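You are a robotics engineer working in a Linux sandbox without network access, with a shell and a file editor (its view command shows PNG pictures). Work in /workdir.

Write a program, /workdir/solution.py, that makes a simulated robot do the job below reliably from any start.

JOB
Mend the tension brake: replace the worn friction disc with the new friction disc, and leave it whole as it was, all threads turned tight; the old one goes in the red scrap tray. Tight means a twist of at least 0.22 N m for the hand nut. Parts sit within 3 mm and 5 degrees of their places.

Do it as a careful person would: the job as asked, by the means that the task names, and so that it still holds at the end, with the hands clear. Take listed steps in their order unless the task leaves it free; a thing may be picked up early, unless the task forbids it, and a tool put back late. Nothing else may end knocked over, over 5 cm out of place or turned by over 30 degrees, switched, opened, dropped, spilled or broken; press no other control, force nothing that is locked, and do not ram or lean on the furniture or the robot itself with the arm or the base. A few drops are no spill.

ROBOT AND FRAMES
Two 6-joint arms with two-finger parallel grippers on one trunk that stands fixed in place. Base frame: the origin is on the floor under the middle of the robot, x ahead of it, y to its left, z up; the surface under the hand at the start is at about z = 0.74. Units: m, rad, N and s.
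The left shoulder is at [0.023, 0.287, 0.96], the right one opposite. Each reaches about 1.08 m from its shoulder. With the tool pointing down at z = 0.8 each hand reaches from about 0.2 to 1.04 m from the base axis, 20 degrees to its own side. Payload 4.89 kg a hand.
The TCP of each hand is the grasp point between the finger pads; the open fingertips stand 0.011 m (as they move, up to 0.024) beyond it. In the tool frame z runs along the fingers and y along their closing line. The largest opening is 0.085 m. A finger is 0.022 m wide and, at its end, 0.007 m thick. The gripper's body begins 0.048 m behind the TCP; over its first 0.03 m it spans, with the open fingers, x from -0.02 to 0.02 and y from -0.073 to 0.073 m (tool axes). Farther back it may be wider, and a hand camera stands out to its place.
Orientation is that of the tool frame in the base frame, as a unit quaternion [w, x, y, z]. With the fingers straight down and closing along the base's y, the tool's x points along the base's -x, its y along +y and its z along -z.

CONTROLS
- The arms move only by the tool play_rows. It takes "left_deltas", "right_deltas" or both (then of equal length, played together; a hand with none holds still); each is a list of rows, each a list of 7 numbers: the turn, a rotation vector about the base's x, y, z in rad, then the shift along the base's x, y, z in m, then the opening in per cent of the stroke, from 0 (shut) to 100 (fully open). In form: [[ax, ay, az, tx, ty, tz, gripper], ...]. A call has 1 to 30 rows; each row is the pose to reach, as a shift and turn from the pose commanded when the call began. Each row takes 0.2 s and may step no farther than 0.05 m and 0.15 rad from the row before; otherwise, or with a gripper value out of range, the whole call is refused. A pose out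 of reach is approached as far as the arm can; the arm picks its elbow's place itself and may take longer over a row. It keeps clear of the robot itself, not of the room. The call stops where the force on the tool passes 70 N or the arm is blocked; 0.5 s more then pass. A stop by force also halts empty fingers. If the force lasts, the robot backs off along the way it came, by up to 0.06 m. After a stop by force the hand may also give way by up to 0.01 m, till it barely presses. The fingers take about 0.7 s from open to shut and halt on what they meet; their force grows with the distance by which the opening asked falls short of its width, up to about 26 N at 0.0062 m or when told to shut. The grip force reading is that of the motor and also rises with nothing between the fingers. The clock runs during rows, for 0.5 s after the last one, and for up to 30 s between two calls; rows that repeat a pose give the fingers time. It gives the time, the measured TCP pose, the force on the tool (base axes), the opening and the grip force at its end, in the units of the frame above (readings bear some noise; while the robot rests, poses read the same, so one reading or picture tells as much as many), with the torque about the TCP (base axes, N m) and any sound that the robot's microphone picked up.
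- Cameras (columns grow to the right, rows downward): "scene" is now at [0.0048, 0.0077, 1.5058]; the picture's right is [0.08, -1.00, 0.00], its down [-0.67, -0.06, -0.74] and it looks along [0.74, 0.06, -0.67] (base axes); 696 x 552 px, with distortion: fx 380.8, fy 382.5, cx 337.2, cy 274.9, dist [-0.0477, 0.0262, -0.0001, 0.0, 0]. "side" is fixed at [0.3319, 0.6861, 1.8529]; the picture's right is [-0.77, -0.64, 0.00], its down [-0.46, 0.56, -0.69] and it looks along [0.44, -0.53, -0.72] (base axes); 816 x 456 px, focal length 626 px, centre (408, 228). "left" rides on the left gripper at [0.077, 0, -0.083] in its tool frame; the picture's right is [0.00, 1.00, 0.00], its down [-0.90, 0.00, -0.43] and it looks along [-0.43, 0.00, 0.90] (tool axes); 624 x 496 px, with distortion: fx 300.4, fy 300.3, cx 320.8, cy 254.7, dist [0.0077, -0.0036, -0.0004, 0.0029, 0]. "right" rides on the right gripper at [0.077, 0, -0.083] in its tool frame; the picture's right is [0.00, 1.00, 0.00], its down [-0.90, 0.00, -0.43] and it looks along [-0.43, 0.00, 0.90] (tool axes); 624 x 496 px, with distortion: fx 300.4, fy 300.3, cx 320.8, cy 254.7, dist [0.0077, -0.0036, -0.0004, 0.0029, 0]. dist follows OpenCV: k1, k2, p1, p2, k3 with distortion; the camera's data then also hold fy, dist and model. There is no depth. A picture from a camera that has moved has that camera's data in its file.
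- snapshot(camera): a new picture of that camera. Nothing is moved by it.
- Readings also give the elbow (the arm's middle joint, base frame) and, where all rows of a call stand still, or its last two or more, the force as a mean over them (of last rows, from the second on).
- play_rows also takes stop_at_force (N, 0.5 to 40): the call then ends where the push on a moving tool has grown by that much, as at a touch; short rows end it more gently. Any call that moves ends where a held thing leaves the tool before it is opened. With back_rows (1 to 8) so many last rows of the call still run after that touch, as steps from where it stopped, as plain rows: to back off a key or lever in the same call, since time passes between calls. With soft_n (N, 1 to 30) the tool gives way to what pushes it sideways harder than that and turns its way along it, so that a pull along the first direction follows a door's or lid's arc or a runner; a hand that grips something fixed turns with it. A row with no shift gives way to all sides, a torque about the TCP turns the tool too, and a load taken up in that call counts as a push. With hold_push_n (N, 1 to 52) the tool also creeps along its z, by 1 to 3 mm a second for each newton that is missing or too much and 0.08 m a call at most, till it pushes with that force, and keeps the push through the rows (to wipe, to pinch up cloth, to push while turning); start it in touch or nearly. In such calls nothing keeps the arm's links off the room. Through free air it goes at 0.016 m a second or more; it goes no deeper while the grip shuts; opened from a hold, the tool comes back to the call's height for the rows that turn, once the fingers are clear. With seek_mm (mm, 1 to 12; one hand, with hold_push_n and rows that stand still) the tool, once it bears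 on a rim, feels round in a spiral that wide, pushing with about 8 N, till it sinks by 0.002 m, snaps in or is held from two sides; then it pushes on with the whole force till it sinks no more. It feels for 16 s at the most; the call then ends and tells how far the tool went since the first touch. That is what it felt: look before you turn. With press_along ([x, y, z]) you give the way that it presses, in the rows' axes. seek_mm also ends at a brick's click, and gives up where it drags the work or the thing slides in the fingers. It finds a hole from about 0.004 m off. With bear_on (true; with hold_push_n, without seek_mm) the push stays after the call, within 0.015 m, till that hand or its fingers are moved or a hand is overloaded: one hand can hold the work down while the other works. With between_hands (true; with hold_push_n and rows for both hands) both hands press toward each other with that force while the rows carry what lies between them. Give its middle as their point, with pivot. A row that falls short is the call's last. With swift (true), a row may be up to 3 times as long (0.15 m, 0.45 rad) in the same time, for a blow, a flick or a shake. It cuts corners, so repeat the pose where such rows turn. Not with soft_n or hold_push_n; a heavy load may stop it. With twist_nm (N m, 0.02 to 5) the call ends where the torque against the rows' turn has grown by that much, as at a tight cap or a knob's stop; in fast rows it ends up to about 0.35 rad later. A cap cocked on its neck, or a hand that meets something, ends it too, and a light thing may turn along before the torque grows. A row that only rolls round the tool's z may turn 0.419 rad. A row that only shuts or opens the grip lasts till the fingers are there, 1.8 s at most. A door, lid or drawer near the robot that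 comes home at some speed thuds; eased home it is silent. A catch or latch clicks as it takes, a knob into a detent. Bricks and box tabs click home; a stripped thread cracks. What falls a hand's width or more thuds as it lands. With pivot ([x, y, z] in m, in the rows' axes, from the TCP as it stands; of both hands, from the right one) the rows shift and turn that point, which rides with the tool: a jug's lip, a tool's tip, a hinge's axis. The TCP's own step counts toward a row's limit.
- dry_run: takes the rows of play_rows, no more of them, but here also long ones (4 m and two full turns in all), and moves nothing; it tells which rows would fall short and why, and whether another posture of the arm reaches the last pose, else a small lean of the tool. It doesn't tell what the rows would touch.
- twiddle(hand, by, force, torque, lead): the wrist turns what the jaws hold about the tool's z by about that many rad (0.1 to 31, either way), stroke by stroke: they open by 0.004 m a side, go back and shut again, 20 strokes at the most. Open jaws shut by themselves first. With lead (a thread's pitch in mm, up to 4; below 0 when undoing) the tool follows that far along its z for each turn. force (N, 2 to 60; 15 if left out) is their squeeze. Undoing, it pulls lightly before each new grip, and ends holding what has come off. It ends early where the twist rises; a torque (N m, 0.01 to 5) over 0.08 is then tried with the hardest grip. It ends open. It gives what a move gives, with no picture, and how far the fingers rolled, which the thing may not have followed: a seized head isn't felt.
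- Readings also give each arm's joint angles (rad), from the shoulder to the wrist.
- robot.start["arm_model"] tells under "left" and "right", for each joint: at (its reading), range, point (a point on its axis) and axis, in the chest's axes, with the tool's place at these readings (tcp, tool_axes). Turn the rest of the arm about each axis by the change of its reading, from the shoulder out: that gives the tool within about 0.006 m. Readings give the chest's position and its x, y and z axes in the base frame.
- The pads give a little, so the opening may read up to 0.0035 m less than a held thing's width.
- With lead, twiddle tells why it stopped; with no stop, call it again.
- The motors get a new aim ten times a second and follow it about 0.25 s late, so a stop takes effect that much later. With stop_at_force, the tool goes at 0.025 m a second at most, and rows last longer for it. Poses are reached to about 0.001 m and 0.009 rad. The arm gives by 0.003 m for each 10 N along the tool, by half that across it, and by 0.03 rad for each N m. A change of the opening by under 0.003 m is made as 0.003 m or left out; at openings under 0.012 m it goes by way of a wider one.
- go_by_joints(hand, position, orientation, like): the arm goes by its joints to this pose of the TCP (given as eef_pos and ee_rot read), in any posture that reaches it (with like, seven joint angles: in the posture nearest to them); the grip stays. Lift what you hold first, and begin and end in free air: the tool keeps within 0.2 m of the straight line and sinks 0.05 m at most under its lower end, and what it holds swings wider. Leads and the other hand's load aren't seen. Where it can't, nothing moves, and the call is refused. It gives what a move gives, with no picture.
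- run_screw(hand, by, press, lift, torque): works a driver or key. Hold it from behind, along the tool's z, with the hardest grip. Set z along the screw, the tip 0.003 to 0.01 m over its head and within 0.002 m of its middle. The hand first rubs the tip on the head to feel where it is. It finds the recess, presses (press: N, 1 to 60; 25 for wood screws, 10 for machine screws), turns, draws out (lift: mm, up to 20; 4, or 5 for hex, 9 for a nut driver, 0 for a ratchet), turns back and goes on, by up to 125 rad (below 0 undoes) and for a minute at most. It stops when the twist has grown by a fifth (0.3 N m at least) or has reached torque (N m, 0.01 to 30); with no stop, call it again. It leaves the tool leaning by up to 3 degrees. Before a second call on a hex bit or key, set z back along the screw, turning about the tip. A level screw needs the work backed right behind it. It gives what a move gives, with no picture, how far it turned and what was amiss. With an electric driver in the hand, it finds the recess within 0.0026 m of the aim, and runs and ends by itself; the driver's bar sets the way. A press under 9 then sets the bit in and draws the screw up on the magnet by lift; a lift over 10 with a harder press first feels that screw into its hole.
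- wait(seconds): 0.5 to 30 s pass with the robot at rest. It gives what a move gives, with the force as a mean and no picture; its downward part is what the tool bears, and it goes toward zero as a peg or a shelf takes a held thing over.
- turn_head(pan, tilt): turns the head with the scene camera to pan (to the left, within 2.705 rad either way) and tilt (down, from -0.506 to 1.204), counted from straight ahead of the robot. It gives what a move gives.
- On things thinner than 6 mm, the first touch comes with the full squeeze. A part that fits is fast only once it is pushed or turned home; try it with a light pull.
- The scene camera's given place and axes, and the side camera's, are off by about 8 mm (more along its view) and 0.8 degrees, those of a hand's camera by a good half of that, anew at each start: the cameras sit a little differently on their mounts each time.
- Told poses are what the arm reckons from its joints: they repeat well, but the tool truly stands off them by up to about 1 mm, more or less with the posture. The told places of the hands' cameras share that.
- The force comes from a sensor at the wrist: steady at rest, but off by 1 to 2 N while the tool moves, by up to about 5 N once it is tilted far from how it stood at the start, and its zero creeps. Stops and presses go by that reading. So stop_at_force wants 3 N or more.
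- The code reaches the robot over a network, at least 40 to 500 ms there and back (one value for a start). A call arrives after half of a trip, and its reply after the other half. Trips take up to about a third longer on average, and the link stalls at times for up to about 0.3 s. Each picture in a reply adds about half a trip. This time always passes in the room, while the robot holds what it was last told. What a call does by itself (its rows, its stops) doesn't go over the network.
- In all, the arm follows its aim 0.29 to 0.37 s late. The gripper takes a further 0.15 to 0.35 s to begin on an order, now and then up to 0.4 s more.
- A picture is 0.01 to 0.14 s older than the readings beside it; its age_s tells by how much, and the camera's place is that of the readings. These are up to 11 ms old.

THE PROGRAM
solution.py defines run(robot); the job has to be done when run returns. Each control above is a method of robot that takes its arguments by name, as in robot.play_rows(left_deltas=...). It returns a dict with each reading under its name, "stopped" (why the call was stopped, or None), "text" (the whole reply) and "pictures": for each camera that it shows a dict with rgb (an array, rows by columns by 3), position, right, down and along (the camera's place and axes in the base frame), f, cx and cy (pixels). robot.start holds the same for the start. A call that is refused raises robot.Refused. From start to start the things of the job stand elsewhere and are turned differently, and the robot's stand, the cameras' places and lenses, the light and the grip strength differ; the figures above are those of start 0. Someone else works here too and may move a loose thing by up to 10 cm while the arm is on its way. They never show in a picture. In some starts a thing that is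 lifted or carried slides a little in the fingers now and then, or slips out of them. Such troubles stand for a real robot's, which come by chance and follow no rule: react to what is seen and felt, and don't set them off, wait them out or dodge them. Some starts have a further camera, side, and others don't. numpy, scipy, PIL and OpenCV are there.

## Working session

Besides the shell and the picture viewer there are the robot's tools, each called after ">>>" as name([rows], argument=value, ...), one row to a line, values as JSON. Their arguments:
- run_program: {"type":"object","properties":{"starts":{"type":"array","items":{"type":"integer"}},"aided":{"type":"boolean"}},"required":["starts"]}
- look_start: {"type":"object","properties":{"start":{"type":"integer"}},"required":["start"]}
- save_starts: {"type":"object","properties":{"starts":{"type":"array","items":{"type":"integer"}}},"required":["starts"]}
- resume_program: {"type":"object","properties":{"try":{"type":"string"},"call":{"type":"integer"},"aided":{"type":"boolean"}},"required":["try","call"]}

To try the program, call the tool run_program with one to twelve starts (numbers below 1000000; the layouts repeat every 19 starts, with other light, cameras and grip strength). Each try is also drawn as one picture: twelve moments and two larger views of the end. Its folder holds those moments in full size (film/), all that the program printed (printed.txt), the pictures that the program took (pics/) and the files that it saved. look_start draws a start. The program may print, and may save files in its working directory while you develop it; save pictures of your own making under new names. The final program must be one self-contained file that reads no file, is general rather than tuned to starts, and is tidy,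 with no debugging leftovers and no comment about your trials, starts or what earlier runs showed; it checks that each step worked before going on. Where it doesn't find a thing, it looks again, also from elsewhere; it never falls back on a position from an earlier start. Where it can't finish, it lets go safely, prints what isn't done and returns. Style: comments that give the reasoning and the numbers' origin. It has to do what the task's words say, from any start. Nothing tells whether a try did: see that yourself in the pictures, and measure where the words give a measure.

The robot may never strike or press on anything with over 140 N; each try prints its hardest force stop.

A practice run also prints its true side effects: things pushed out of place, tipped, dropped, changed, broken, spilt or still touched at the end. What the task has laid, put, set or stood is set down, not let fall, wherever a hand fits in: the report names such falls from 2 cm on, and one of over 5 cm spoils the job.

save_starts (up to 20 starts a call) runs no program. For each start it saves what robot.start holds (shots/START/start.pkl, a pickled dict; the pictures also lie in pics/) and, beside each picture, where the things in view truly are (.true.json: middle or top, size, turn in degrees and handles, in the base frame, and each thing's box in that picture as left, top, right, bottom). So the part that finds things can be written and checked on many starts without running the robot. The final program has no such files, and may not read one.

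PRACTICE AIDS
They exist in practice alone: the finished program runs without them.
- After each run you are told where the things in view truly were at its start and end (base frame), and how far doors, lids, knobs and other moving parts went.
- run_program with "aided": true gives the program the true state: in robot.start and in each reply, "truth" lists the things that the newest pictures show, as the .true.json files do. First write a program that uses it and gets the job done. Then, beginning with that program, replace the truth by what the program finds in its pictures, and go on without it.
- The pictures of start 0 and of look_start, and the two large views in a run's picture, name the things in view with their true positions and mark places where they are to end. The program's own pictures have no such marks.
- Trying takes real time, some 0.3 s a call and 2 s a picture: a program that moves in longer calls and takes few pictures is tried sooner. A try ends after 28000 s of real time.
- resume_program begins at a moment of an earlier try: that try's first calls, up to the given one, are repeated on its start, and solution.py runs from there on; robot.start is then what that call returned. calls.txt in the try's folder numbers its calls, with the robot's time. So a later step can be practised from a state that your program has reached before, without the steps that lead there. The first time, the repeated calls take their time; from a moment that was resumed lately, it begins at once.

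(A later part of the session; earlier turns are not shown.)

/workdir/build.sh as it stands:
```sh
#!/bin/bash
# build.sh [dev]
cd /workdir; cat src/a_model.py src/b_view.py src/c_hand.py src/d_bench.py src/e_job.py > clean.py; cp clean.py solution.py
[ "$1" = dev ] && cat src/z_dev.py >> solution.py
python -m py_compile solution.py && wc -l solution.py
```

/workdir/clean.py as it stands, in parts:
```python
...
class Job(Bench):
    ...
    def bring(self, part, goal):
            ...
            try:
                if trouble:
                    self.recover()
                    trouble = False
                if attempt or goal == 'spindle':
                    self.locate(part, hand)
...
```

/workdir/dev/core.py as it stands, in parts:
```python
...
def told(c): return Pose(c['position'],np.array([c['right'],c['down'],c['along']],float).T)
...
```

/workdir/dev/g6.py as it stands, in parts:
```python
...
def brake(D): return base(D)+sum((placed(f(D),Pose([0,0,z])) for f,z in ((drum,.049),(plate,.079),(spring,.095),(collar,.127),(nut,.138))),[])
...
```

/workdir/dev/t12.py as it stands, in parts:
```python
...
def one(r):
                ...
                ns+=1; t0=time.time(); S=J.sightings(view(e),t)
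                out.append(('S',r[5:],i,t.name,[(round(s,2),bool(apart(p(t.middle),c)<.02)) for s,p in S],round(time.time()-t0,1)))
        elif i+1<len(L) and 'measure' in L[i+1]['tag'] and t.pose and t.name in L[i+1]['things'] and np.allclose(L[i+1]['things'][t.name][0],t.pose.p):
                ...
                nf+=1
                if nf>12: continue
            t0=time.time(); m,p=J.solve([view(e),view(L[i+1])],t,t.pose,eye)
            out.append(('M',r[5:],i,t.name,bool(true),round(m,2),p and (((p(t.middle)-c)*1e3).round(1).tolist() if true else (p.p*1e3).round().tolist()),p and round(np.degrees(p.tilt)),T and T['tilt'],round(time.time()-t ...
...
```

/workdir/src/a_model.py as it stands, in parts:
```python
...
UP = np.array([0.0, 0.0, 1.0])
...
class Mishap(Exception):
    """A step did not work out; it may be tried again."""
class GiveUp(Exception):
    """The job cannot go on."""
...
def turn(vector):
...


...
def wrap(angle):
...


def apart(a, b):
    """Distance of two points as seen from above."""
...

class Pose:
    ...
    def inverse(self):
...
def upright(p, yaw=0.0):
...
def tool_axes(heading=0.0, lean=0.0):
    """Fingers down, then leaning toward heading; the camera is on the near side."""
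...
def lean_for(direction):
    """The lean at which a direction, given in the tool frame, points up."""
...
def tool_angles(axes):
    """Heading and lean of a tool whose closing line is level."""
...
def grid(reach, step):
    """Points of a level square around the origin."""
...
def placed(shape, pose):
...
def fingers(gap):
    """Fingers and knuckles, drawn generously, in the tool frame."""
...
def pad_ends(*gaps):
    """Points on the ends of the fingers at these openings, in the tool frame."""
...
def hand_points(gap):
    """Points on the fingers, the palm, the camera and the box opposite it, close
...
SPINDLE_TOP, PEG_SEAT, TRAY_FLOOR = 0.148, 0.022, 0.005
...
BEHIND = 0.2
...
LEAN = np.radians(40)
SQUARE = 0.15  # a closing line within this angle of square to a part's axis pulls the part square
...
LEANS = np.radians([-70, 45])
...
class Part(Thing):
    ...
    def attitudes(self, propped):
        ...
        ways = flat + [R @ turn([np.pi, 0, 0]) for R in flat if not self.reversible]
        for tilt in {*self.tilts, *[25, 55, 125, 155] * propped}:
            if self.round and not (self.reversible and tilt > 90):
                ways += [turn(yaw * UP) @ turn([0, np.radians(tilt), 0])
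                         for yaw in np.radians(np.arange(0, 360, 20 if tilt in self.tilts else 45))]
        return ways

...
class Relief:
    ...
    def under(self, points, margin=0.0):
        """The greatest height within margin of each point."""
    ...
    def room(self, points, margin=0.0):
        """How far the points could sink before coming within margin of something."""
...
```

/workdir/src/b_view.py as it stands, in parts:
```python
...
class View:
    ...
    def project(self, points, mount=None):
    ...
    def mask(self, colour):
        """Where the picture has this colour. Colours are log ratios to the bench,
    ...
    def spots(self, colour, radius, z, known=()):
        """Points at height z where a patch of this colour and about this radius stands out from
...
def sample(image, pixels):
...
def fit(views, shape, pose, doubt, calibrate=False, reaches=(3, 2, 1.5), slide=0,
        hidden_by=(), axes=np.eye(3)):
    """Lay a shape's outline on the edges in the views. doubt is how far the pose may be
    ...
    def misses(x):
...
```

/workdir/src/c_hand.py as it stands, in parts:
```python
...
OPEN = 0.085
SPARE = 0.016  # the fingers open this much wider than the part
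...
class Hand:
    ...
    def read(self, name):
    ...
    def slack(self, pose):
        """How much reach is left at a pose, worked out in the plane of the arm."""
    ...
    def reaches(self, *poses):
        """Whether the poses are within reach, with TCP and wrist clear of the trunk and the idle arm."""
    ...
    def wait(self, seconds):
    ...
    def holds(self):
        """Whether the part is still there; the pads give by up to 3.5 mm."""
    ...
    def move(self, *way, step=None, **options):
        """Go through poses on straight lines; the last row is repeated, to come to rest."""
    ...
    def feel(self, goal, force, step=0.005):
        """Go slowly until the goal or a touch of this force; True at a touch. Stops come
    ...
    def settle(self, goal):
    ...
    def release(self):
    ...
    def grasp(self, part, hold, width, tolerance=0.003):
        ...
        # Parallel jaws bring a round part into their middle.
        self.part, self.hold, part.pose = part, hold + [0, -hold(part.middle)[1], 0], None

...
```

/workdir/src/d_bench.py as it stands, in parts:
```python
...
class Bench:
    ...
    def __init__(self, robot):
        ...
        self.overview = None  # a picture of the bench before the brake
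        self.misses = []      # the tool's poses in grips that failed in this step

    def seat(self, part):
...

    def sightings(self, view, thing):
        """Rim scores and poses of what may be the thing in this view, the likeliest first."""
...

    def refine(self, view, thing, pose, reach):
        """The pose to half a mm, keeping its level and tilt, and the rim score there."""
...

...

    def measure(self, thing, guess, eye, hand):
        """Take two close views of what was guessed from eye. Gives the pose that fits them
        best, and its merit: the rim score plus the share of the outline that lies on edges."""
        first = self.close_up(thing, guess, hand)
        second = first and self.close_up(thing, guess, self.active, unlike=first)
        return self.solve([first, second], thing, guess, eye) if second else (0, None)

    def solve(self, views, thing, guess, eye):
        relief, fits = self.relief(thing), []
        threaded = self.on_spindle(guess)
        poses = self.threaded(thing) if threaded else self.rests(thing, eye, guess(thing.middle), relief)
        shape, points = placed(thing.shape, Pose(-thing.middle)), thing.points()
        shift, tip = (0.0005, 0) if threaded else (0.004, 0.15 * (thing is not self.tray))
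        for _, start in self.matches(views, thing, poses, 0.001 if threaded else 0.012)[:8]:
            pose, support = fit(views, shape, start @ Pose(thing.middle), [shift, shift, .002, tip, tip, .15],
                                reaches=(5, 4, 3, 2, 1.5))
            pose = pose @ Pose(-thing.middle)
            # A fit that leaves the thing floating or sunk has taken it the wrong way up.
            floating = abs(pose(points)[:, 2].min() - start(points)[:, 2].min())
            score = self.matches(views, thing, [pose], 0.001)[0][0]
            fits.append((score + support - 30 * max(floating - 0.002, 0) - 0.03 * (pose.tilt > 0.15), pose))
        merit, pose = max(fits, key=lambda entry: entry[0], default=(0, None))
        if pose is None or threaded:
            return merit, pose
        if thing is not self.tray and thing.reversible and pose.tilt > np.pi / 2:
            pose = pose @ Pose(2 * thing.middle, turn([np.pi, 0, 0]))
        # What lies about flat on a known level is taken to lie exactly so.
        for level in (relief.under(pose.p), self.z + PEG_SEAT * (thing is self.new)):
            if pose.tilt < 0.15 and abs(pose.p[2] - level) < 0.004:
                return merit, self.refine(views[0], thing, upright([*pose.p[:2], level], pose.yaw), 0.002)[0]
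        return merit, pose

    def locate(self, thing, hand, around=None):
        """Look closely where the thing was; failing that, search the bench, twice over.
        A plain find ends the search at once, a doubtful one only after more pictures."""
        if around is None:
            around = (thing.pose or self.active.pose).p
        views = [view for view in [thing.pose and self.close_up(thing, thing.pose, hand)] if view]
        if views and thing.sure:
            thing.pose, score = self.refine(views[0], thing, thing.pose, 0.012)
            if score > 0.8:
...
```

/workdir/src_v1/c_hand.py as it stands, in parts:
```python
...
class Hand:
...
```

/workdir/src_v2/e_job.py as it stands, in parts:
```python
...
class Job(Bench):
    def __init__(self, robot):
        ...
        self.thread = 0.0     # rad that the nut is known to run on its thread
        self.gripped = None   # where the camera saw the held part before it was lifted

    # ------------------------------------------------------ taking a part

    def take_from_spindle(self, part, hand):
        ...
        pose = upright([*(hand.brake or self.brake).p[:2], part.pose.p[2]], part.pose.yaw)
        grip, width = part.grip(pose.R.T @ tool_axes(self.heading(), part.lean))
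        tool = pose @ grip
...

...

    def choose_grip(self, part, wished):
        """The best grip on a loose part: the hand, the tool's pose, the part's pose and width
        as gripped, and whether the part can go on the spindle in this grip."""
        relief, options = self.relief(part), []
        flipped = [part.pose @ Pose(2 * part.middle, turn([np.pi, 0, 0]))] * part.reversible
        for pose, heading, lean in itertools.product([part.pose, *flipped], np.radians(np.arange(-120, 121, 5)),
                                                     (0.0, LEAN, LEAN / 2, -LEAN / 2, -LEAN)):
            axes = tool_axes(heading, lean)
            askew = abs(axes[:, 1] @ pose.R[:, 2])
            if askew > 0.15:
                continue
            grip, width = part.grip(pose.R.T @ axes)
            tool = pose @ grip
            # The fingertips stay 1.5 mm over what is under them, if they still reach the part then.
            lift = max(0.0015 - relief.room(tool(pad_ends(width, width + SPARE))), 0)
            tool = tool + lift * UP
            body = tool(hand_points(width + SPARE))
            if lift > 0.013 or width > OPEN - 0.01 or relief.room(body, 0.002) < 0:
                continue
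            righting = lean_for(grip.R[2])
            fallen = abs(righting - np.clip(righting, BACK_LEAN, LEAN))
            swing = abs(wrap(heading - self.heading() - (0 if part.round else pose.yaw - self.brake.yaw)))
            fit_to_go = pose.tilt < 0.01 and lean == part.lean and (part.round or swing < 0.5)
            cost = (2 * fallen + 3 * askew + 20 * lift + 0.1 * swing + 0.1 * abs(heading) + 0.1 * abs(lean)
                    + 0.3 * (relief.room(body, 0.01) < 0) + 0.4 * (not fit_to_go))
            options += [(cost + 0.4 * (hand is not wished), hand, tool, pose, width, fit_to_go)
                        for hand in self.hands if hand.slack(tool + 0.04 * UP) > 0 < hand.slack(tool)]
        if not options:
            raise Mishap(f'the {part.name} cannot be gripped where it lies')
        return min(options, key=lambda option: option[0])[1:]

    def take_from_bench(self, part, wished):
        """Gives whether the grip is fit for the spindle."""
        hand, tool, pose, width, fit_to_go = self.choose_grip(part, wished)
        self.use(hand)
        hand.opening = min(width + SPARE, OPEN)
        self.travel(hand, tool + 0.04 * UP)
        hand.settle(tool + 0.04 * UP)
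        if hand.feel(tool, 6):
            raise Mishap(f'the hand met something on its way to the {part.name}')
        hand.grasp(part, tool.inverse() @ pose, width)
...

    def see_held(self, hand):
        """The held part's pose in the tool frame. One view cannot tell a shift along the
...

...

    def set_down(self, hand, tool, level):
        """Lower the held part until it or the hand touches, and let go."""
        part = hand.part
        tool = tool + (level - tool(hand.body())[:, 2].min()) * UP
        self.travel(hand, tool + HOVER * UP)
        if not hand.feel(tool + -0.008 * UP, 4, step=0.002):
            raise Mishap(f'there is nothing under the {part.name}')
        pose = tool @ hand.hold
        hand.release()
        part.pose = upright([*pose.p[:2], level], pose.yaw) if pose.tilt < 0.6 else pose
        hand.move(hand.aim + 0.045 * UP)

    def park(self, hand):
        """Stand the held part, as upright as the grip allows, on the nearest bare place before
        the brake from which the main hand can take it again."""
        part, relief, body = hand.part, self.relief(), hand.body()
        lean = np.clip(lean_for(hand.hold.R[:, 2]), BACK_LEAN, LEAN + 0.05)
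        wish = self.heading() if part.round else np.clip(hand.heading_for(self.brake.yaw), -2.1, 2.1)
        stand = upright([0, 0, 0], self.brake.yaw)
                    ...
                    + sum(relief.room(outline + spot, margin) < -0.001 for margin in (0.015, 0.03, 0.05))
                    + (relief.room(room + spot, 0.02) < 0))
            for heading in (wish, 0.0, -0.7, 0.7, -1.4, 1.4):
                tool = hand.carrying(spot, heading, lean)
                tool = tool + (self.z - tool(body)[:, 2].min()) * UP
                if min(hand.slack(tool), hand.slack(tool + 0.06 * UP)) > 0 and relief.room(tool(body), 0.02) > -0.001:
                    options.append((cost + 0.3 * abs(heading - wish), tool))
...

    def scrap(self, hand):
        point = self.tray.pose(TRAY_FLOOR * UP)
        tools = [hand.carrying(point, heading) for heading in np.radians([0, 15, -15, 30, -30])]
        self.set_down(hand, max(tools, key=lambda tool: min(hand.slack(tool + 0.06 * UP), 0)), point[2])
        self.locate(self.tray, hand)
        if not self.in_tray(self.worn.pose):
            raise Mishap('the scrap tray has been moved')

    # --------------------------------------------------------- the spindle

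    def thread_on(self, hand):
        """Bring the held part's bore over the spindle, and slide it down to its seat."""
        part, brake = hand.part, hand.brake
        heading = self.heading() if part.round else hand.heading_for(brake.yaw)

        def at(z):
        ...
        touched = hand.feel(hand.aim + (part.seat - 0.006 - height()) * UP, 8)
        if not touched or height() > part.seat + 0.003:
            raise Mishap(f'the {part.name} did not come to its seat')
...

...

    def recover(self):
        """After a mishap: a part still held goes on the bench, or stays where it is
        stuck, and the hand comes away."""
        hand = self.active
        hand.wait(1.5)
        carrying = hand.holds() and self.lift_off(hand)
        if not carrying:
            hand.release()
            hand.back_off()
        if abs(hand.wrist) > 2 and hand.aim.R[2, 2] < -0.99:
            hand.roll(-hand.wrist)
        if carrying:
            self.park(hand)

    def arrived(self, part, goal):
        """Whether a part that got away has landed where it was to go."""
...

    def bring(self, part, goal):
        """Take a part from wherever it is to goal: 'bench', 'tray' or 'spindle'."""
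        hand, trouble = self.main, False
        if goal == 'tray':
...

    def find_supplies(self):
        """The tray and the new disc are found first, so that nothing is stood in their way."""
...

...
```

```bash
cd /workdir && cat > dev/ed.py <<'E'
def sub(s,a,b):
    assert s.count(a)==1,(s.count(a),a)
    return s.replace(a,b)
def cut(s,a,b,new):
    i=s.index(a); j=s.index(b,i); return s[:i]+new+s[j:]
E
python - <<'E'
from dev.ed import *
s=open('src/a_model.py').read()
s=sub(s,"[25, 55, 125, 155] * propped","[20, 45, 70, 130, 155] * propped")
s=sub(s,"20 if tilt in self.tilts else 45","20 if 50 < tilt < 100 else 45")
open('src/a_model.py','w').write(s)

s=open('src/d_bench.py').read()
s=cut(s,"    def sightings(self","    def refine(",'''    def judge(self, views, thing, start):
        """Fit a pose. Its merit is the rim score plus the share of the outline that lies on
        edges: about 1.5 for the thing itself, and about 0.5 for a shadow or the like."""
        shift, tip = (0.0005, 0) if self.on_spindle(start) else (0.004, 0.15 * (thing is not self.tray))
        pose, support = fit(views, placed(thing.shape, Pose(-thing.middle)), start @ Pose(thing.middle),
                            [shift, shift, .002, tip, tip, .15], reaches=(5, 4, 3, 2, 1.5))
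        pose, points = pose @ Pose(-thing.middle), thing.points()
        # A fit that leaves the thing floating or sunk has taken it the wrong way up.
        floating = abs(pose(points)[:, 2].min() - start(points)[:, 2].min())
        score = self.matches(views, thing, [pose], 0.001)[0][0]
        return score + support - 30 * max(floating - 0.002, 0) - 0.03 * (pose.tilt > 0.15), pose

    def sightings(self, view, thing):
        """Poses of what may be the thing in this view, the likeliest first."""
        relief, found = self.relief(thing), self.matches([view], thing, self.threaded(thing), 0.001)[:1]
        ground = view.mask('bench') + view.mask('blue') + view.mask('red')
        for point in view.spots(thing.colour, thing.radius, self.z + thing.middle[2], self.known(thing)):
            on_bench = sample(ground, view.project(point + grid(0.06, 0.015))[None]).mean() > 0.25
            if on_bench and self.brake.inverse()(point)[1] < BEHIND + 0.03:
                found += self.matches([view], thing, self.rests(thing, view.told.p, point, relief), 0.012)[:1]
        found = [(self.judge([view], thing, pose)[0], pose) for score, pose in found if score > 0.4]
        return [pose for merit, pose in sorted(found, key=lambda entry: -entry[0]) if merit > 0.8]

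''')
s=s[:s.index("    def measure(self")]+'''    def measure(self, thing, guess, eye, hand):
        """The thing's pose from two close views, or None if it is not where guessed from eye."""
        first = self.close_up(thing, guess, hand)
        second = first and self.close_up(thing, guess, self.active, unlike=first)
        return second and self.solve([first, second], thing, guess, eye)

    def solve(self, views, thing, guess, eye):
        relief = self.relief(thing)
        if self.on_spindle(guess):
            starts = self.matches(views, thing, self.threaded(thing), 0.001)
        else:
            starts = self.matches(views, thing, self.rests(thing, eye, guess(thing.middle), relief), 0.012)
        merit, pose = max((self.judge(views, thing, start) for _, start in starts[:8]),
                          key=lambda entry: entry[0], default=(0, None))
        if merit < 0.9:
            return None
        if thing is not self.tray and thing.reversible and pose.tilt > np.pi / 2:
            pose = pose @ Pose(2 * thing.middle, turn([np.pi, 0, 0]))
        # What lies about flat on a known level is taken to lie exactly so.
        for level in (relief.under(pose.p), self.z + PEG_SEAT * (thing is self.new)):
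            if pose.tilt < 0.15 and abs(pose.p[2] - level) < 0.004 and not self.on_spindle(pose):
                return self.refine(views[0], thing, upright([*pose.p[:2], level], pose.yaw), 0.002)[0]
        return pose

    def locate(self, thing, hand, around=None):
        """Look closely where the thing was; failing that, search the bench, twice over."""
        if around is None:
            around = (thing.pose or self.active.pose).p
        views = [view for view in [thing.pose and self.close_up(thing, thing.pose, hand)] if view]
        if views and thing.sure:
            thing.pose, score = self.refine(views[0], thing, thing.pose, 0.012)
            if score > 0.8:
                return
        thing.pose, thing.sure, checked = None, True, []
        for view in itertools.chain(views, self.surveys(around), self.surveys(around, 0.27)):
            for guess in self.sightings(view, thing)[:3]:
                if sum(apart(guess.p, place) < 0.02 for place in checked) < 2:
                    checked.append(guess.p)
                    # Until it is measured, the hands keep clear of the guess.
                    thing.pose = guess
                    thing.pose = self.measure(thing, guess, view.told.p, hand)
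                    if thing.pose:
                        return
        raise GiveUp(f'the {thing.name} was not found')
'''
s=sub(s,"""        self.misses = []      # the tool's poses in grips that failed in this step
""","")
open('src/d_bench.py','w').write(s)

s=open('src/e_job.py').read()
s=sub(s,"""        self.gripped = None   # where the camera saw the held part before it was lifted
""","""        self.gripped = None   # where the camera saw the held part before it was lifted
        self.misses = []      # the tool's poses in the grips of this step that came to nothing
""")
s=cut(s,"    def choose_grip(self","    def see_held(",'''    def choose_grip(self, part, wished):
        """The best grip on a loose part: the hand, the tool's pose, and the part's pose and
        width as gripped. None if there is no room for the fingers."""
        relief, options = self.relief(part), []
        flipped = [part.pose @ Pose(2 * part.middle, turn([np.pi, 0, 0]))] * part.reversible
        for pose, heading, lean in itertools.product([part.pose, *flipped], np.radians(np.arange(-120, 121, 5)),
                                                     LEAN * np.array([0, 1, 0.5, -0.5, -1, -1.5])):
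            axes = tool_axes(heading, lean)
            grip, width, depth = part.grip(pose.R.T @ axes)
            tool = pose @ grip
            # The fingertips stay 1.5 mm over what is under them, if they still reach the part then.
            lift = max(0.0015 - relief.room(tool(pad_ends(*np.minimum([width, width + SPARE], OPEN)))), 0)
            tool = tool + lift * UP
            body = tool(hand_points(min(width + SPARE, OPEN)))
            if lift > depth or width > OPEN - 0.01 or relief.room(body, 0.002) < 0:
                continue
            askew, righting = abs(grip.R[2, 1]), lean_for(grip.R[2])
            swing = abs(wrap(heading - self.heading() - (0 if part.round else pose.yaw - self.brake.yaw)))
            cost = (20 * lift + 0.1 * (swing + abs(heading) + abs(lean)) + 0.3 * (relief.room(body, 0.01) < 0)
                    + 0.4 * (not self.ready(part, tool, pose))
                    + 0.5 * sum(apart(tool.p, miss.p) < 0.01 and np.linalg.norm(tool.R - miss.R) < 0.5
                                for miss in self.misses))
            if askew > SQUARE:
                # Such a grip only gets the part out of a corner; by its ends it holds best.
                cost += 5 - askew + abs(lean)
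            else:
                cost += 3 * askew + 2 * abs(righting - np.clip(righting, *LEANS))
            if not part.round and pose.tilt > 1:
                # The plate's arm has to lie between the fingers, and to swing upward.
                cost += 3 * abs(grip.R[0, 1]) - (tool_axes(0, np.clip(righting, *LEANS)) @ grip.R[0])[2]
            options += [(cost + 0.4 * (hand is not wished), hand, tool, pose, width)
                        for hand in self.hands if hand.reaches(tool, tool + 0.04 * UP)]
        return min(options, key=lambda option: option[0])[1:] if options else None

    def ready(self, part, tool, pose):
        """Whether a part that is gripped so can go straight on the spindle."""
        heading, lean = tool_angles(tool.R)
        swing = wrap(heading - self.heading() - pose.yaw + self.brake.yaw)
        return pose.tilt < 0.01 and abs(lean - part.lean) < 0.01 and (part.round or abs(swing) < 0.5)

    def take_from_bench(self, part, wished):
        """Gives whether the part is now held upright and in a known place between the fingers."""
        choice = self.choose_grip(part, wished)
        if not choice:
            self.make_room(part)
            raise Mishap(f'there was no room to grip the {part.name}')
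        hand, tool, pose, width = choice
        self.use(hand)
        hand.opening, part.sure = min(width + SPARE, OPEN), False
        self.misses.append(tool)
        self.travel(hand, tool + 0.04 * UP)
        hand.settle(tool + 0.04 * UP)
        if hand.feel(tool, 6):
            raise Mishap(f'the hand met something on its way to the {part.name}')
        hold = tool.inverse() @ pose
        # In a grip that is not square, the part swings round to some other width.
        hand.grasp(part, hold, width, 0.003 if abs(hold.R[1, 2]) <= SQUARE else width - 0.005)
        ready = self.ready(part, tool, pose)
        if ready:
            # It may have been moved since the last picture. Seen from the side, as in
            # a slanted grip, its place is less sure than it was from above.
            self.gripped = self.see_held(hand)
            ready = np.linalg.norm(self.gripped.p - hand.hold.p) < (0.004 if part.lean else 0.003)
            if ready and not part.lean:
                hand.hold = self.gripped + [0, hand.hold.p[1] - self.gripped.p[1], 0]
        if not self.lift_off(hand):
            raise Mishap(f'the {part.name} does not come up')
        self.misses.pop()
        return ready

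    def make_room(self, part):
        """Move the nearest other loose part away from one that is hemmed in."""
        near = [other for other in self.stack if other is not part and other.pose
                and not self.on_spindle(other.pose) and not self.in_tray(other.pose)
                and apart(other.pose.p, part.pose.p) < part.radius + other.radius + 0.05]
        for other in sorted(near, key=lambda other: apart(other.pose.p, part.pose.p)):
            self.locate(other, self.main)
            if self.choose_grip(other, self.main):
                self.take_from_bench(other, self.main)
                return self.park(self.active)

''')
s=cut(s,"    def set_down(self","    def park(",'''    def set_down(self, hand, tool, level):
        """Lower the held part until it or the hand touches, and let go."""
        part = hand.part
        tool = tool + (level - tool(hand.body())[:, 2].min()) * UP
        self.travel(hand, tool + HOVER * UP)
        if not hand.feel(tool + (level - 0.006 - tool(pad_ends(hand.width))[:, 2].min()) * UP, 4, step=0.002):
            raise Mishap(f'there is nothing under the {part.name}')
        pose = tool @ hand.hold
        hand.release()
        part.pose = upright([*pose.p[:2], level], pose.yaw) if pose.tilt < 0.6 else pose
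        part.sure = pose.tilt < 0.2
        # A part that topples does so toward the palm, so the hand also draws back.
        hand.move(hand.aim + 0.045 * UP + -0.03 * (not part.sure) * hand.aim.R[:, 2])

''')
s=sub(s,"""        lean = np.clip(lean_for(hand.hold.R[:, 2]), BACK_LEAN, LEAN + 0.05)
""","""        square = abs(hand.hold.R[1, 2]) <= SQUARE
        lean = np.clip(lean_for(hand.hold.R[:, 2]), *LEANS) if square else tool_angles(hand.aim.R)[1]
""")
s=sub(s,"if min(hand.slack(tool), hand.slack(tool + 0.06 * UP)) > 0 and relief.room(tool(body), 0.02) > -0.001:","if hand.reaches(tool, tool + 0.06 * UP) and relief.room(tool(body), 0.02) > -0.001:")
s=sub(s,"""                    + (relief.room(room + spot, 0.02) < 0))
""","""                    + (relief.room(room + spot, 0.02) < 0) + (not self.main.reaches(again + spot)))
""")
s=sub(s,"""        if not touched or height() > part.seat + 0.003:""","""        if not touched or height() > part.seat + 0.006:""")
s=cut(s,"    def recover(self):","    def arrived(",'''    def recover(self):
        """After a mishap: a part still held goes on the bench, or stays where it is
        stuck, and the hand comes away."""
        hand = self.active
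        hand.wait(1.5)
        carrying = hand.holds() and self.lift_off(hand)
        if not carrying:
            hand.release()
            hand.feel(Pose([*hand.aim.p[:2], max(hand.aim.p[2], self.z + 0.2)], hand.aim.R), 25, step=0.02)
        if abs(hand.wrist) > 2 and hand.aim.R[2, 2] < -0.99:
            hand.roll(-hand.wrist)
        if carrying:
            self.park(hand)

''')
s=cut(s,"        hand, trouble = self.main, False","    def find_supplies(",'''        hand, trouble, self.misses = self.main, False, []
        if goal == 'tray':
            hand = min(self.hands, key=lambda hand: apart(hand.shoulder, self.tray.pose.p))
        for attempt in range(TRIES):
            try:
                if trouble or self.active.part:
                    trouble = False
                    self.recover()
                if attempt or goal == 'spindle':
                    self.locate(part, hand)
                    if self.arrived(part, goal):
                        return
                if part is self.new and not self.on_spindle(part.pose) and part.pose.p[2] > self.z + 0.018:
                    self.peg.pose = upright([*part.pose.p[:2], self.z])
                if goal == 'tray':
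                    self.locate(self.tray, hand)
                if self.on_spindle(part.pose):
                    self.take_from_spindle(part, hand)
                    ready = False
                else:
                    ready = self.take_from_bench(part, hand)
                if goal == 'tray' and self.scrap(self.active):
                    return
                if goal == 'spindle' and ready and self.active is hand:
                    return self.thread_on(hand)
                self.park(self.active)
                if goal == 'bench':
                    return
            except Mishap as mishap:
                print(f'{mishap}; trying again')
                trouble = True
        raise GiveUp(f'the {part.name} could not be brought to the {goal}')

''')
s=cut(s,"    def scrap(self, hand):","    # --------------------------------------------------------- the spindle",'''    def scrap(self, hand):
        """Lay the held disc in the tray; False if this grip does not allow it."""
        point, relief = self.tray.pose(TRAY_FLOOR * UP), self.relief()
        tools = [hand.carrying(point, heading) for heading in np.radians([0, 15, -15, 30, -30])]
        tools = [tool for tool in tools if hand.reaches(tool, tool + 0.06 * UP) and (tool @ hand.hold).tilt < 0.2
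                 and relief.room((tool + 0.01 * UP)(hand_points(hand.width + SPARE)), 0.002) > 0]
        if not tools:
            return False
        self.set_down(hand, tools[0], point[2])
        self.locate(self.tray, hand)
        if not self.in_tray(self.worn.pose):
            raise Mishap('the scrap tray has been moved')
        return True

''')
open('src/e_job.py','w').write(s)
s=open('src/c_hand.py').read()
s=sub(s,"""        self.part, self.hold, part.pose = part, hold + [0, -hold(part.middle)[1], 0], None""","""        self.part, self.hold, part.pose = part, hold + [0, -hold(part.middle)[1], 0], None""")
open('src/c_hand.py','w').write(s)
E
sed -i 's/grip, width = part.grip(pose.R.T @ tool_axes(self.heading(), part.lean))/grip, width, _ = part.grip(pose.R.T @ tool_axes(self.heading(), part.lean))/' src/e_job.py
./build.sh dev
python - <<'E'
s=open('/workdir/dev/t12.py').read()
s=s.replace("[(round(s,2),bool(apart(p(t.middle),c)<.02)) for s,p in S]","[(round(J.judge([view(e)],t,p)[0],2),bool(apart(p(t.middle),c)<.02)) for p in S]")
s=s.replace("t0=time.time(); m,p=J.solve([view(e),view(L[i+1])],t,t.pose,eye)","t0=time.time(); vs=[view(e),view(L[i+1])]; p=J.solve(vs,t,t.pose,eye); m=J.judge(vs,t,p)[0] if p else 0")
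s=s.replace("if nf>12: continue","if nf>3: continue\n            else:\n                nt+=1\n                if nt>5: continue").replace("nf=0;","nf=0; nt=0;").replace("ns<14","ns<8")
open('/workdir/dev/t12.py','w').write(s)
E
export OMP_NUM_THREADS=1 OPENBLAS_NUM_THREADS=1; time timeout 570 python -m dev.t12 017 018 019 && python -m dev.t13 | awk '$5<1.3 || $1!~/^01/'
```

```text
1487 solution.py
019_start31 32 brake spring 1.29 [0.9, -0.4, 0.4] 88 90 1.4
019_start33 21 hand nut 1.13 [-0.2, -0.5, 1.4] 43 40 4.3
019_start33 14 hand nut 1.21 [-0.3, -0.6, 1.5] 43 40 3.5
019_start33 26 hand nut 1.23 [-0.2, -0.4, 1.8] 43 40 4.0
019_start33 29 pressure plate 1.06 [1.4, -1.3, 0.3] 180 180 5.5
019_start32 18 pressure plate 1.22 [-0.6, -0.2, 0.2] 0 0 9.6
false 21
   018_start15 17 hand nut 0 None None False 5.9
   018_start15 19 hand nut 0 None None None 2.0
   018_start15 22 hand nut 0 None None None 5.8
   019_start15 16 hand nut 0 None None 0 1.9
   019_start15 18 hand nut 0 None None 0 1.8
   019_start15 26 hand nut 0 None None 0 1.8
   019_start16 41 worn disc 0 None None 180 1.2
   019_start16 43 worn disc 0 None None 180 1.3
brake drum 1 true [1.92] rank [1, 0, 0, 0] false [0.81] cpu 2.2
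brake spring 3 true [1.84, 1.84, 1.94, 2.0] rank [3, 1, 0, 0] false [] cpu 0.8
hand nut 34 true [1.09, 1.39, np.float64(1.39), np.float64(1.4), np.float64(1.6), np.float64(1.62), np.float64(1.64), np.float64(1.66), 1.67, 1.67, 1.67, np.float64(1.67)] rank [19, 0, 1, 0] false [1.71, 1.7, 1.62, 1.51, 1.51, 1.5, 1.47, 1.42, np.float64(1.37), 1.35, 1.31, np.float64(1.27)] cpu 13.4
new disc 8 true [np.float64(0.97), np.float64(1.82), np.float64(1.9), 1.94, 1.94] rank [5, 0, 0, 0] false [np.float64(1.97), 1.11] cpu 0.4
pressure plate 4 true [np.float64(1.59), 1.62, np.float64(1.7), np.float64(1.72)] rank [4, 0, 0, 0] false [] cpu 15.9
thrust collar 13 true [1.3, 1.55, np.float64(1.69), 1.7, 1.74, 1.77, np.float64(1.8), np.float64(1.88), np.float64(1.9)] rank [9, 0, 0, 0] false [1.02] cpu 0.6
worn disc 7 true [2.0, 2.0, 2.0, 2.0] rank [4, 0, 0, 0] false [2.0, 1.73, 1.32, 1.16, np.float64(1.07), np.float64(1.04), np.float64(1.03), 1.03, np.float64(1.02), 1.01, 0.95, 0.91] cpu 1.4
real	4m7.419s
user	8m3.152s
sys	0m1.178s
```

```bash
cd /workdir && python - <<'E'
from dev.ed import *
s=open('src/e_job.py').read()
s=sub(s,"""                if trouble or self.active.part:
                    trouble = False
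                    self.recover()
""","""                if trouble:
                    self.recover()
                    trouble = False
""")
open('src/e_job.py','w').write(s)
E
./build.sh dev; python -m pyflakes clean.py 2>&1 | head
```

```text
1487 solution.py
python3.13: No module named pyflakes
```

>>> run_program(starts=[15,16,20,28,31,33,41,42,43,44,45,46], aided=true)

```text
start 15: the program ran to its end; ended at 624 s after 269 calls; force stops 0; side effects: none; picture: runs/020_start15/film.png
truly, at the start (base frame, m): new friction disc middle [0.851, 0.307, 0.766], turned -2.0 degrees; brake drum middle [0.78, 0.05, 0.804], turned -90.0 degrees; pressure plate middle [0.78, 0.026, 0.827], turned -90.0 degrees; brake spring middle [0.78, 0.05, 0.851], turned -90.0 degrees; thrust collar middle [0.78, 0.05, 0.872], turned -90.0 degrees; hand nut middle [0.78, 0.05, 0.889], turned -90.0 degrees; red scrap tray top [0.87, -0.25, 0.745], turned -90.0 degrees; disc peg middle [0.851, 0.307, 0.758], turned -92.0 degrees
truly, at the end (base frame, m): new friction disc middle [0.78, 0.05, 0.784], turned -1.0 degrees; brake drum middle [0.78, 0.05, 0.804], turned -90.0 degrees; pressure plate middle [0.78, 0.026, 0.827], turned -90.0 degrees; brake spring middle [0.781, 0.05, 0.851], turned -90.0 degrees; thrust collar middle [0.78, 0.05, 0.872], turned -90.0 degrees; hand nut middle [0.78, 0.05, 0.889], turned -162.0 degrees; worn friction disc middle [0.871, -0.25, 0.749], turned -90.0 degrees; red scrap tray top [0.87, -0.25, 0.745], turned -90.0 degrees
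   (inject ('hand nut', 'nut>ben') )
the hand nut slipped out of the fingers; trying again
hand nut tightened to 0.34 N m
done: the new disc is in, the brake is closed, the worn disc is in the tray

start 16: the program ran to its end; ended at 642 s after 282 calls; force stops 0; side effects: none; picture: runs/020_start16/film.png
truly, at the start (base frame, m): new friction disc middle [0.933, 0.235, 0.766], turned 31.0 degrees; brake drum middle [0.78, 0.05, 0.804], turned -90.0 degrees; pressure plate middle [0.78, 0.026, 0.827], turned -90.0 degrees; brake spring middle [0.78, 0.05, 0.851], turned -90.0 degrees; thrust collar middle [0.78, 0.05, 0.872], turned -90.0 degrees; hand nut middle [0.78, 0.05, 0.889], turned -90.0 degrees; red scrap tray top [0.87, -0.25, 0.745], turned -90.0 degrees
truly, at the end (base frame, m): 
   (inject ('worn disc', 'disc>tra') )
the worn disc slipped out of the fingers; trying again
the brake spring slipped out of the fingers; trying again
hand nut tightened to 0.34 N m
done: the new disc is in, the brake is closed, the worn disc is in the tray

start 20: the program ran to its end; ended at 697 s after 287 calls; force stops 0; side effects: none; picture: runs/020_start20/film.png
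truly, at the start (base frame, m): new friction disc middle [0.942, 0.38, 0.766], turned -39.0 degrees; brake drum middle [0.83, 0.1, 0.804], turned -90.0 degrees; pressure plate middle [0.83, 0.076, 0.827], turned -90.0 degrees; brake spring middle [0.83, 0.1, 0.851], turned -90.0 degrees; thrust collar middle [0.83, 0.1, 0.872], turned -90.0 degrees; hand nut middle [0.83, 0.1, 0.889], turned -90.0 degrees; red scrap tray top [0.92, -0.2, 0.745], turned -90.0 degrees
truly, at the end (base frame, m): new friction disc middle [0.83, 0.1, 0.784], turned -39.0 degrees; brake drum middle [0.83, 0.1, 0.804], turned -90.0 degrees; pressure plate middle [0.83, 0.076, 0.827], turned -90.0 degrees; brake spring middle [0.831, 0.1, 0.851], turned -90.0 degrees; thrust collar middle [0.83, 0.1, 0.872], turned -79.0 degrees; hand nut middle [0.83, 0.1, 0.889], turned 175.0 degrees; worn friction disc middle [0.919, -0.2, 0.749], turned -90.0 degrees; red scrap tray top [0.92, -0.2, 0.745], turned -90.0 degrees
   (inject ('thrust collar', 'collar>ben') )
the thrust collar slipped out of the fingers; trying again
   (inject ('hand nut', 'nut>spi') )
the hand nut slipped out of the fingers; trying again
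hand nut tightened to 0.34 N m
done: the new disc is in, the brake is closed, the worn disc is in the tray

start 28: the program ran to its end; ended at 696 s after 266 calls; force stops 0; side effects: none; picture: runs/020_start28/film.png
truly, at the start (base frame, m): new friction disc middle [0.8, 0.258, 0.766], turned -34.0 degrees; brake drum middle [0.78, -0.05, 0.804], turned -90.0 degrees; pressure plate middle [0.78, -0.074, 0.827], turned -90.0 degrees; brake spring middle [0.78, -0.05, 0.851], turned -90.0 degrees; thrust collar middle [0.78, -0.05, 0.872], turned -90.0 degrees; hand nut middle [0.78, -0.05, 0.889], turned -90.0 degrees; red scrap tray top [0.87, -0.35, 0.745], turned -90.0 degrees
truly, at the end (base frame, m): new friction disc middle [0.78, -0.05, 0.784], turned -34.0 degrees; brake drum middle [0.78, -0.05, 0.804], turned -90.0 degrees; pressure plate middle [0.78, -0.074, 0.827], turned -90.0 degrees; brake spring middle [0.78, -0.05, 0.851], turned -90.0 degrees; thrust collar middle [0.761, -0.094, 0.759], turned -80.0 degrees; hand nut middle [0.647, -0.05, 0.751], turned -101.0 degrees; worn friction disc middle [0.872, -0.35, 0.749], turned -90.0 degrees; red scrap tray top [0.87, -0.35, 0.745], turned -90.0 degrees
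   (inject ('pressure plate', 'plate>ben') )
the pressure plate slipped out of the fingers; trying again
the brake spring has slid in the fingers; trying again
   (inject ('thrust collar', 'collar>spi') )
the thrust collar slipped out of the fingers; trying again
there was no room to grip the thrust collar; trying again
there was no room to grip the thrust collar; trying again
there was no room to grip the thrust collar; trying again
there was no room to grip the thrust collar; trying again
there was no room to grip the thrust collar; trying again
there was no room to grip the thrust collar; trying again
there was no room to grip the thrust collar; trying again
there was no room to grip the thrust collar; trying again
there was no room to grip the thrust collar; trying again
stopped: the thrust collar could not be brought to the spindle
not done: fit the thrust collar; fit the hand nut; see that the brake is whole

start 31: the program ran to its end; ended at 1163 s after 421 calls; force stops 0; side effects: none; picture: runs/020_start31/film.png
truly, at the start (base frame, m): new friction disc middle [0.81, 0.197, 0.766], turned -8.0 degrees; brake drum middle [0.78, 0.05, 0.804], turned -90.0 degrees; pressure plate middle [0.78, 0.026, 0.827], turned -90.0 degrees; brake spring middle [0.78, 0.05, 0.851], turned -90.0 degrees; thrust collar middle [0.78, 0.05, 0.872], turned -90.0 degrees; hand nut middle [0.78, 0.05, 0.889], turned -90.0 degrees; red scrap tray top [0.87, -0.25, 0.745], turned -90.0 degrees
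truly, at the end (base frame, m): new friction disc middle [0.78, 0.05, 0.784], turned -7.0 degrees; brake drum middle [0.78, 0.05, 0.804], turned -82.0 degrees; pressure plate middle [0.78, 0.026, 0.827], turned -90.0 degrees; brake spring middle [0.78, 0.05, 0.851], turned -90.0 degrees; thrust collar middle [0.78, 0.05, 0.872], turned -96.0 degrees; hand nut middle [0.78, 0.05, 0.889], turned -178.0 degrees; worn friction disc middle [0.868, -0.249, 0.749], turned -17.0 degrees; red scrap tray top [0.87, -0.25, 0.745], turned -90.0 degrees
   (inject ('pressure plate', 'plate>ben') )
the pressure plate slipped out of the fingers; trying again
the fingers shut to 0 mm, not on the pressure plate; trying again
the fingers shut to 0 mm, not on the pressure plate; trying again
the fingers shut to 0 mm, not on the pressure plate; trying again
the fingers shut to 0 mm, not on the pressure plate; trying again
the fingers shut to 0 mm, not on the pressure plate; trying again
the fingers shut to 0 mm, not on the pressure plate; trying again
the fingers shut to 0 mm, not on the pressure plate; trying again
   (inject ('brake drum', 'drum>ben') )
the brake drum slipped out of the fingers; trying again
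   (inject ('worn disc', 'disc>tra') )
the worn disc slipped out of the fingers; trying again
   (inject ('pressure plate', 'plate>spi') )
the pressure plate slipped out of the fingers; trying again
hand nut tightened to 0.35 N m
done: the new disc is in, the brake is closed, the worn disc is in the tray

start 33: the program ran to its end; ended at 712 s after 294 calls; force stops 0; side effects: none; picture: runs/020_start33/film.png
truly, at the start (base frame, m): new friction disc middle [0.769, 0.205, 0.766], turned 16.0 degrees; brake drum middle [0.78, -0.05, 0.804], turned -90.0 degrees; pressure plate middle [0.78, -0.074, 0.827], turned -90.0 degrees; brake spring middle [0.78, -0.05, 0.851], turned -90.0 degrees; thrust collar middle [0.78, -0.05, 0.872], turned -90.0 degrees; hand nut middle [0.78, -0.05, 0.889], turned -90.0 degrees; red scrap tray top [0.87, -0.35, 0.745], turned -90.0 degrees; disc peg middle [0.769, 0.205, 0.758], turned -74.0 degrees
truly, at the end (base frame, m): new friction disc middle [0.78, -0.05, 0.784], turned 15.0 degrees; brake drum middle [0.78, -0.05, 0.804], turned -90.0 degrees; pressure plate middle [0.78, -0.074, 0.827], turned -90.0 degrees; brake spring middle [0.78, -0.05, 0.851], turned -90.0 degrees; thrust collar middle [0.78, -0.05, 0.872], turned -90.0 degrees; hand nut middle [0.78, -0.05, 0.889], turned 171.0 degrees; worn friction disc middle [0.866, -0.348, 0.749], turned -90.0 degrees; red scrap tray top [0.87, -0.35, 0.745], turned -90.0 degrees
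   (inject ('pressure plate', 'plate>ben') )
the pressure plate slipped out of the fingers; trying again
the brake drum did not come to its seat; trying again
hand nut tightened to 0.34 N m
done: the new disc is in, the brake is closed, the worn disc is in the tray

start 41: the program ran to its end; ended at 538 s after 177 calls; force stops 0; side effects: none; picture: runs/020_start41/film.png
truly, at the start (base frame, m): new friction disc middle [0.755, 0.201, 0.766], turned -16.0 degrees; brake drum middle [0.78, 0.05, 0.804], turned -90.0 degrees; pressure plate middle [0.78, 0.026, 0.827], turned -90.0 degrees; brake spring middle [0.78, 0.05, 0.851], turned -90.0 degrees; thrust collar middle [0.78, 0.05, 0.872], turned -90.0 degrees; hand nut middle [0.78, 0.05, 0.889], turned -90.0 degrees; red scrap tray top [0.87, -0.25, 0.745], turned -90.0 degrees
truly, at the end (base frame, m): new friction disc middle [0.755, 0.201, 0.766], turned -16.0 degrees; brake drum middle [0.78, 0.05, 0.804], turned -90.0 degrees; pressure plate middle [0.78, 0.026, 0.827], turned -90.0 degrees; brake spring middle [0.78, 0.05, 0.851], turned -90.0 degrees; thrust collar middle [0.78, 0.05, 0.872], turned -90.0 degrees; hand nut middle [0.203, -0.043, 0.066], turned 180.0 degrees; red scrap tray top [0.87, -0.25, 0.745], turned -90.0 degrees
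   (inject ('hand nut', 'nut>ben') )
the hand nut slipped out of the fingers; trying again
stopped: the hand nut was not found
not done: take the hand nut off; take the thrust collar off; take the brake spring off; take the pressure plate off; take the brake drum off; put the worn disc in the scrap tray; fit the new disc; fit the brake drum; fit the pressure plate; fit the brake spring; fit the thrust collar; fit the hand nut; see that the brake is whole

start 42: the program ran to its end; ended at 686 s after 299 calls; force stops 0; side effects: none; picture: runs/020_start42/film.png
truly, at the start (base frame, m): new friction disc middle [0.731, 0.309, 0.766], turned -40.0 degrees; brake drum middle [0.78, 0.05, 0.804], turned -90.0 degrees; pressure plate middle [0.78, 0.026, 0.827], turned -90.0 degrees; brake spring middle [0.78, 0.05, 0.851], turned -90.0 degrees; thrust collar middle [0.78, 0.05, 0.872], turned -90.0 degrees; hand nut middle [0.78, 0.05, 0.889], turned -90.0 degrees; red scrap tray top [0.87, -0.25, 0.745], turned -90.0 degrees; scrap tray middle [0.87, -0.25, 0.757], turned -90.0 degrees
truly, at the end (base frame, m): new friction disc middle [0.78, 0.05, 0.784], turned -40.0 degrees; brake drum middle [0.78, 0.05, 0.804], turned -141.0 degrees; pressure plate middle [0.781, 0.026, 0.827], turned -89.0 degrees; brake spring middle [0.78, 0.05, 0.851], turned -90.0 degrees; thrust collar middle [0.78, 0.05, 0.872], turned -91.0 degrees; hand nut middle [0.78, 0.05, 0.889], turned -105.0 degrees; worn friction disc middle [0.87, -0.25, 0.749], turned -90.0 degrees; red scrap tray top [0.87, -0.25, 0.745], turned -90.0 degrees
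   (inject ('pressure plate', 'plate>ben') )
the pressure plate slipped out of the fingers; trying again
   (inject ('brake drum', 'drum>ben') )
the brake drum slipped out of the fingers; trying again
   (inject ('thrust collar', 'collar>spi') )
the thrust collar slipped out of the fingers; trying again
hand nut tightened to 0.41 N m
done: the new disc is in, the brake is closed, the worn disc is in the tray

start 43: the program ran to its end; ended at 543 s after 249 calls; force stops 0; side effects: tb spring on the floor; picture: runs/020_start43/film.png
truly, at the start (base frame, m): new friction disc middle [0.78, 0.164, 0.766], turned 36.0 degrees; brake drum middle [0.78, 0.0, 0.804], turned -90.0 degrees; pressure plate middle [0.78, -0.024, 0.827], turned -90.0 degrees; brake spring middle [0.78, 0.0, 0.851], turned -90.0 degrees; thrust collar middle [0.78, 0.0, 0.872], turned -90.0 degrees; hand nut middle [0.78, 0.0, 0.889], turned -90.0 degrees; red scrap tray top [0.87, -0.3, 0.745], turned -90.0 degrees; disc peg middle [0.78, 0.164, 0.758], turned -54.0 degrees
truly, at the end (base frame, m): new friction disc middle [0.78, 0.164, 0.766], turned 36.0 degrees; brake drum middle [0.78, 0.0, 0.804], turned -90.0 degrees; pressure plate middle [0.78, -0.024, 0.827], turned -90.0 degrees; brake spring middle [0.251, 0.604, 0.011], turned -31.0 degrees; thrust collar middle [0.66, -0.09, 0.745], turned -90.0 degrees; hand nut middle [0.646, 0.0, 0.751], turned -102.0 degrees; red scrap tray top [0.87, -0.3, 0.745], turned -90.0 degrees
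   (inject ('thrust collar', 'collar>ben') )
the thrust collar slipped out of the fingers; trying again
   (inject ('brake spring', 'spring>ben') )
the brake spring slipped out of the fingers; trying again
stopped: the brake spring was not found
not done: take the brake spring off; take the pressure plate off; take the brake drum off; put the worn disc in the scrap tray; fit the new disc; fit the brake drum; fit the pressure plate; fit the brake spring; fit the thrust collar; fit the hand nut; see that the brake is whole

start 44: the program ran to its end; ended at 644 s after 211 calls; force stops 0; side effects: tb nut on the floor; picture: runs/020_start44/film.png
truly, at the start (base frame, m): new friction disc middle [0.88, 0.221, 0.766], turned -18.0 degrees; brake drum middle [0.78, -0.05, 0.804], turned -90.0 degrees; pressure plate middle [0.78, -0.074, 0.827], turned -90.0 degrees; brake spring middle [0.78, -0.05, 0.851], turned -90.0 degrees; thrust collar middle [0.78, -0.05, 0.872], turned -90.0 degrees; hand nut middle [0.78, -0.05, 0.889], turned -90.0 degrees; red scrap tray top [0.87, -0.35, 0.745], turned -90.0 degrees; disc peg middle [0.88, 0.221, 0.758], turned -108.0 degrees
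truly, at the end (base frame, m): new friction disc middle [0.88, 0.221, 0.766], turned -18.0 degrees; brake drum middle [0.78, -0.05, 0.804], turned -90.0 degrees; pressure plate middle [0.78, -0.074, 0.827], turned -90.0 degrees; brake spring middle [0.78, -0.05, 0.851], turned -90.0 degrees; thrust collar middle [0.78, -0.05, 0.872], turned -90.0 degrees; hand nut middle [1.007, 0.626, 0.021], turned -104.0 degrees; red scrap tray top [0.87, -0.35, 0.745], turned -90.0 degrees
   (inject ('hand nut', 'nut>ben') )
the hand nut slipped out of the fingers; trying again
stopped: the hand nut was not found
not done: take the hand nut off; take the thrust collar off; take the brake spring off; take the pressure plate off; take the brake drum off; put the worn disc in the scrap tray; fit the new disc; fit the brake drum; fit the pressure plate; fit the brake spring; fit the thrust collar; fit the hand nut; see that the brake is whole

start 45: the program ran to its end; ended at 675 s after 270 calls; force stops 0; side effects: none; picture: runs/020_start45/film.png
truly, at the start (base frame, m): new friction disc middle [0.902, 0.291, 0.766], turned -14.0 degrees; brake drum middle [0.83, 0.15, 0.804], turned -90.0 degrees; pressure plate middle [0.83, 0.126, 0.827], turned -90.0 degrees; brake spring middle [0.83, 0.15, 0.851], turned -90.0 degrees; thrust collar middle [0.83, 0.15, 0.872], turned -90.0 degrees; hand nut middle [0.83, 0.15, 0.889], turned -90.0 degrees; red scrap tray top [0.92, -0.15, 0.745], turned -90.0 degrees
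truly, at the end (base frame, m): new friction disc middle [0.83, 0.15, 0.784], turned -14.0 degrees; brake drum middle [0.83, 0.15, 0.804], turned -90.0 degrees; pressure plate middle [0.83, 0.126, 0.827], turned -91.0 degrees; brake spring middle [0.832, 0.15, 0.851], turned -90.0 degrees; thrust collar middle [0.83, 0.15, 0.872], turned -90.0 degrees; hand nut middle [0.83, 0.15, 0.889], turned 100.0 degrees; worn friction disc middle [0.919, -0.149, 0.749], turned -90.0 degrees; red scrap tray top [0.92, -0.15, 0.745], turned -90.0 degrees
the fingers shut to 0 mm, not on the pressure plate; trying again
hand nut tightened to 0.39 N m
done: the new disc is in, the brake is closed, the worn disc is in the tray

start 46: the program ran to its end; ended at 636 s after 279 calls; force stops 0; side effects: none; picture: runs/020_start46/film.png
truly, at the start (base frame, m): new friction disc middle [0.755, 0.324, 0.766], turned -5.0 degrees; brake drum middle [0.78, 0.15, 0.804], turned -90.0 degrees; pressure plate middle [0.78, 0.126, 0.827], turned -90.0 degrees; brake spring middle [0.78, 0.15, 0.851], turned -90.0 degrees; thrust collar middle [0.78, 0.15, 0.872], turned -90.0 degrees; hand nut middle [0.78, 0.15, 0.889], turned -90.0 degrees; red scrap tray top [0.87, -0.15, 0.745], turned -90.0 degrees
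truly, at the end (base frame, m): new friction disc middle [0.78, 0.15, 0.784], turned -5.0 degrees; brake drum middle [0.78, 0.15, 0.804], turned -90.0 degrees; pressure plate middle [0.781, 0.126, 0.827], turned -89.0 degrees; brake spring middle [0.78, 0.15, 0.851], turned -90.0 degrees; thrust collar middle [0.78, 0.15, 0.872], turned -90.0 degrees; hand nut middle [0.78, 0.15, 0.889], turned 99.0 degrees; worn friction disc middle [0.87, -0.149, 0.749], turned -90.0 degrees; red scrap tray top [0.87, -0.15, 0.745], turned -90.0 degrees
   (inject ('hand nut', 'nut>ben') )
the hand nut slipped out of the fingers; trying again
   (inject ('thrust collar', 'collar>ben') )
the thrust collar slipped out of the fingers; trying again
hand nut tightened to 0.40 N m
done: the new disc is in, the brake is closed, the worn disc is in the tray
```

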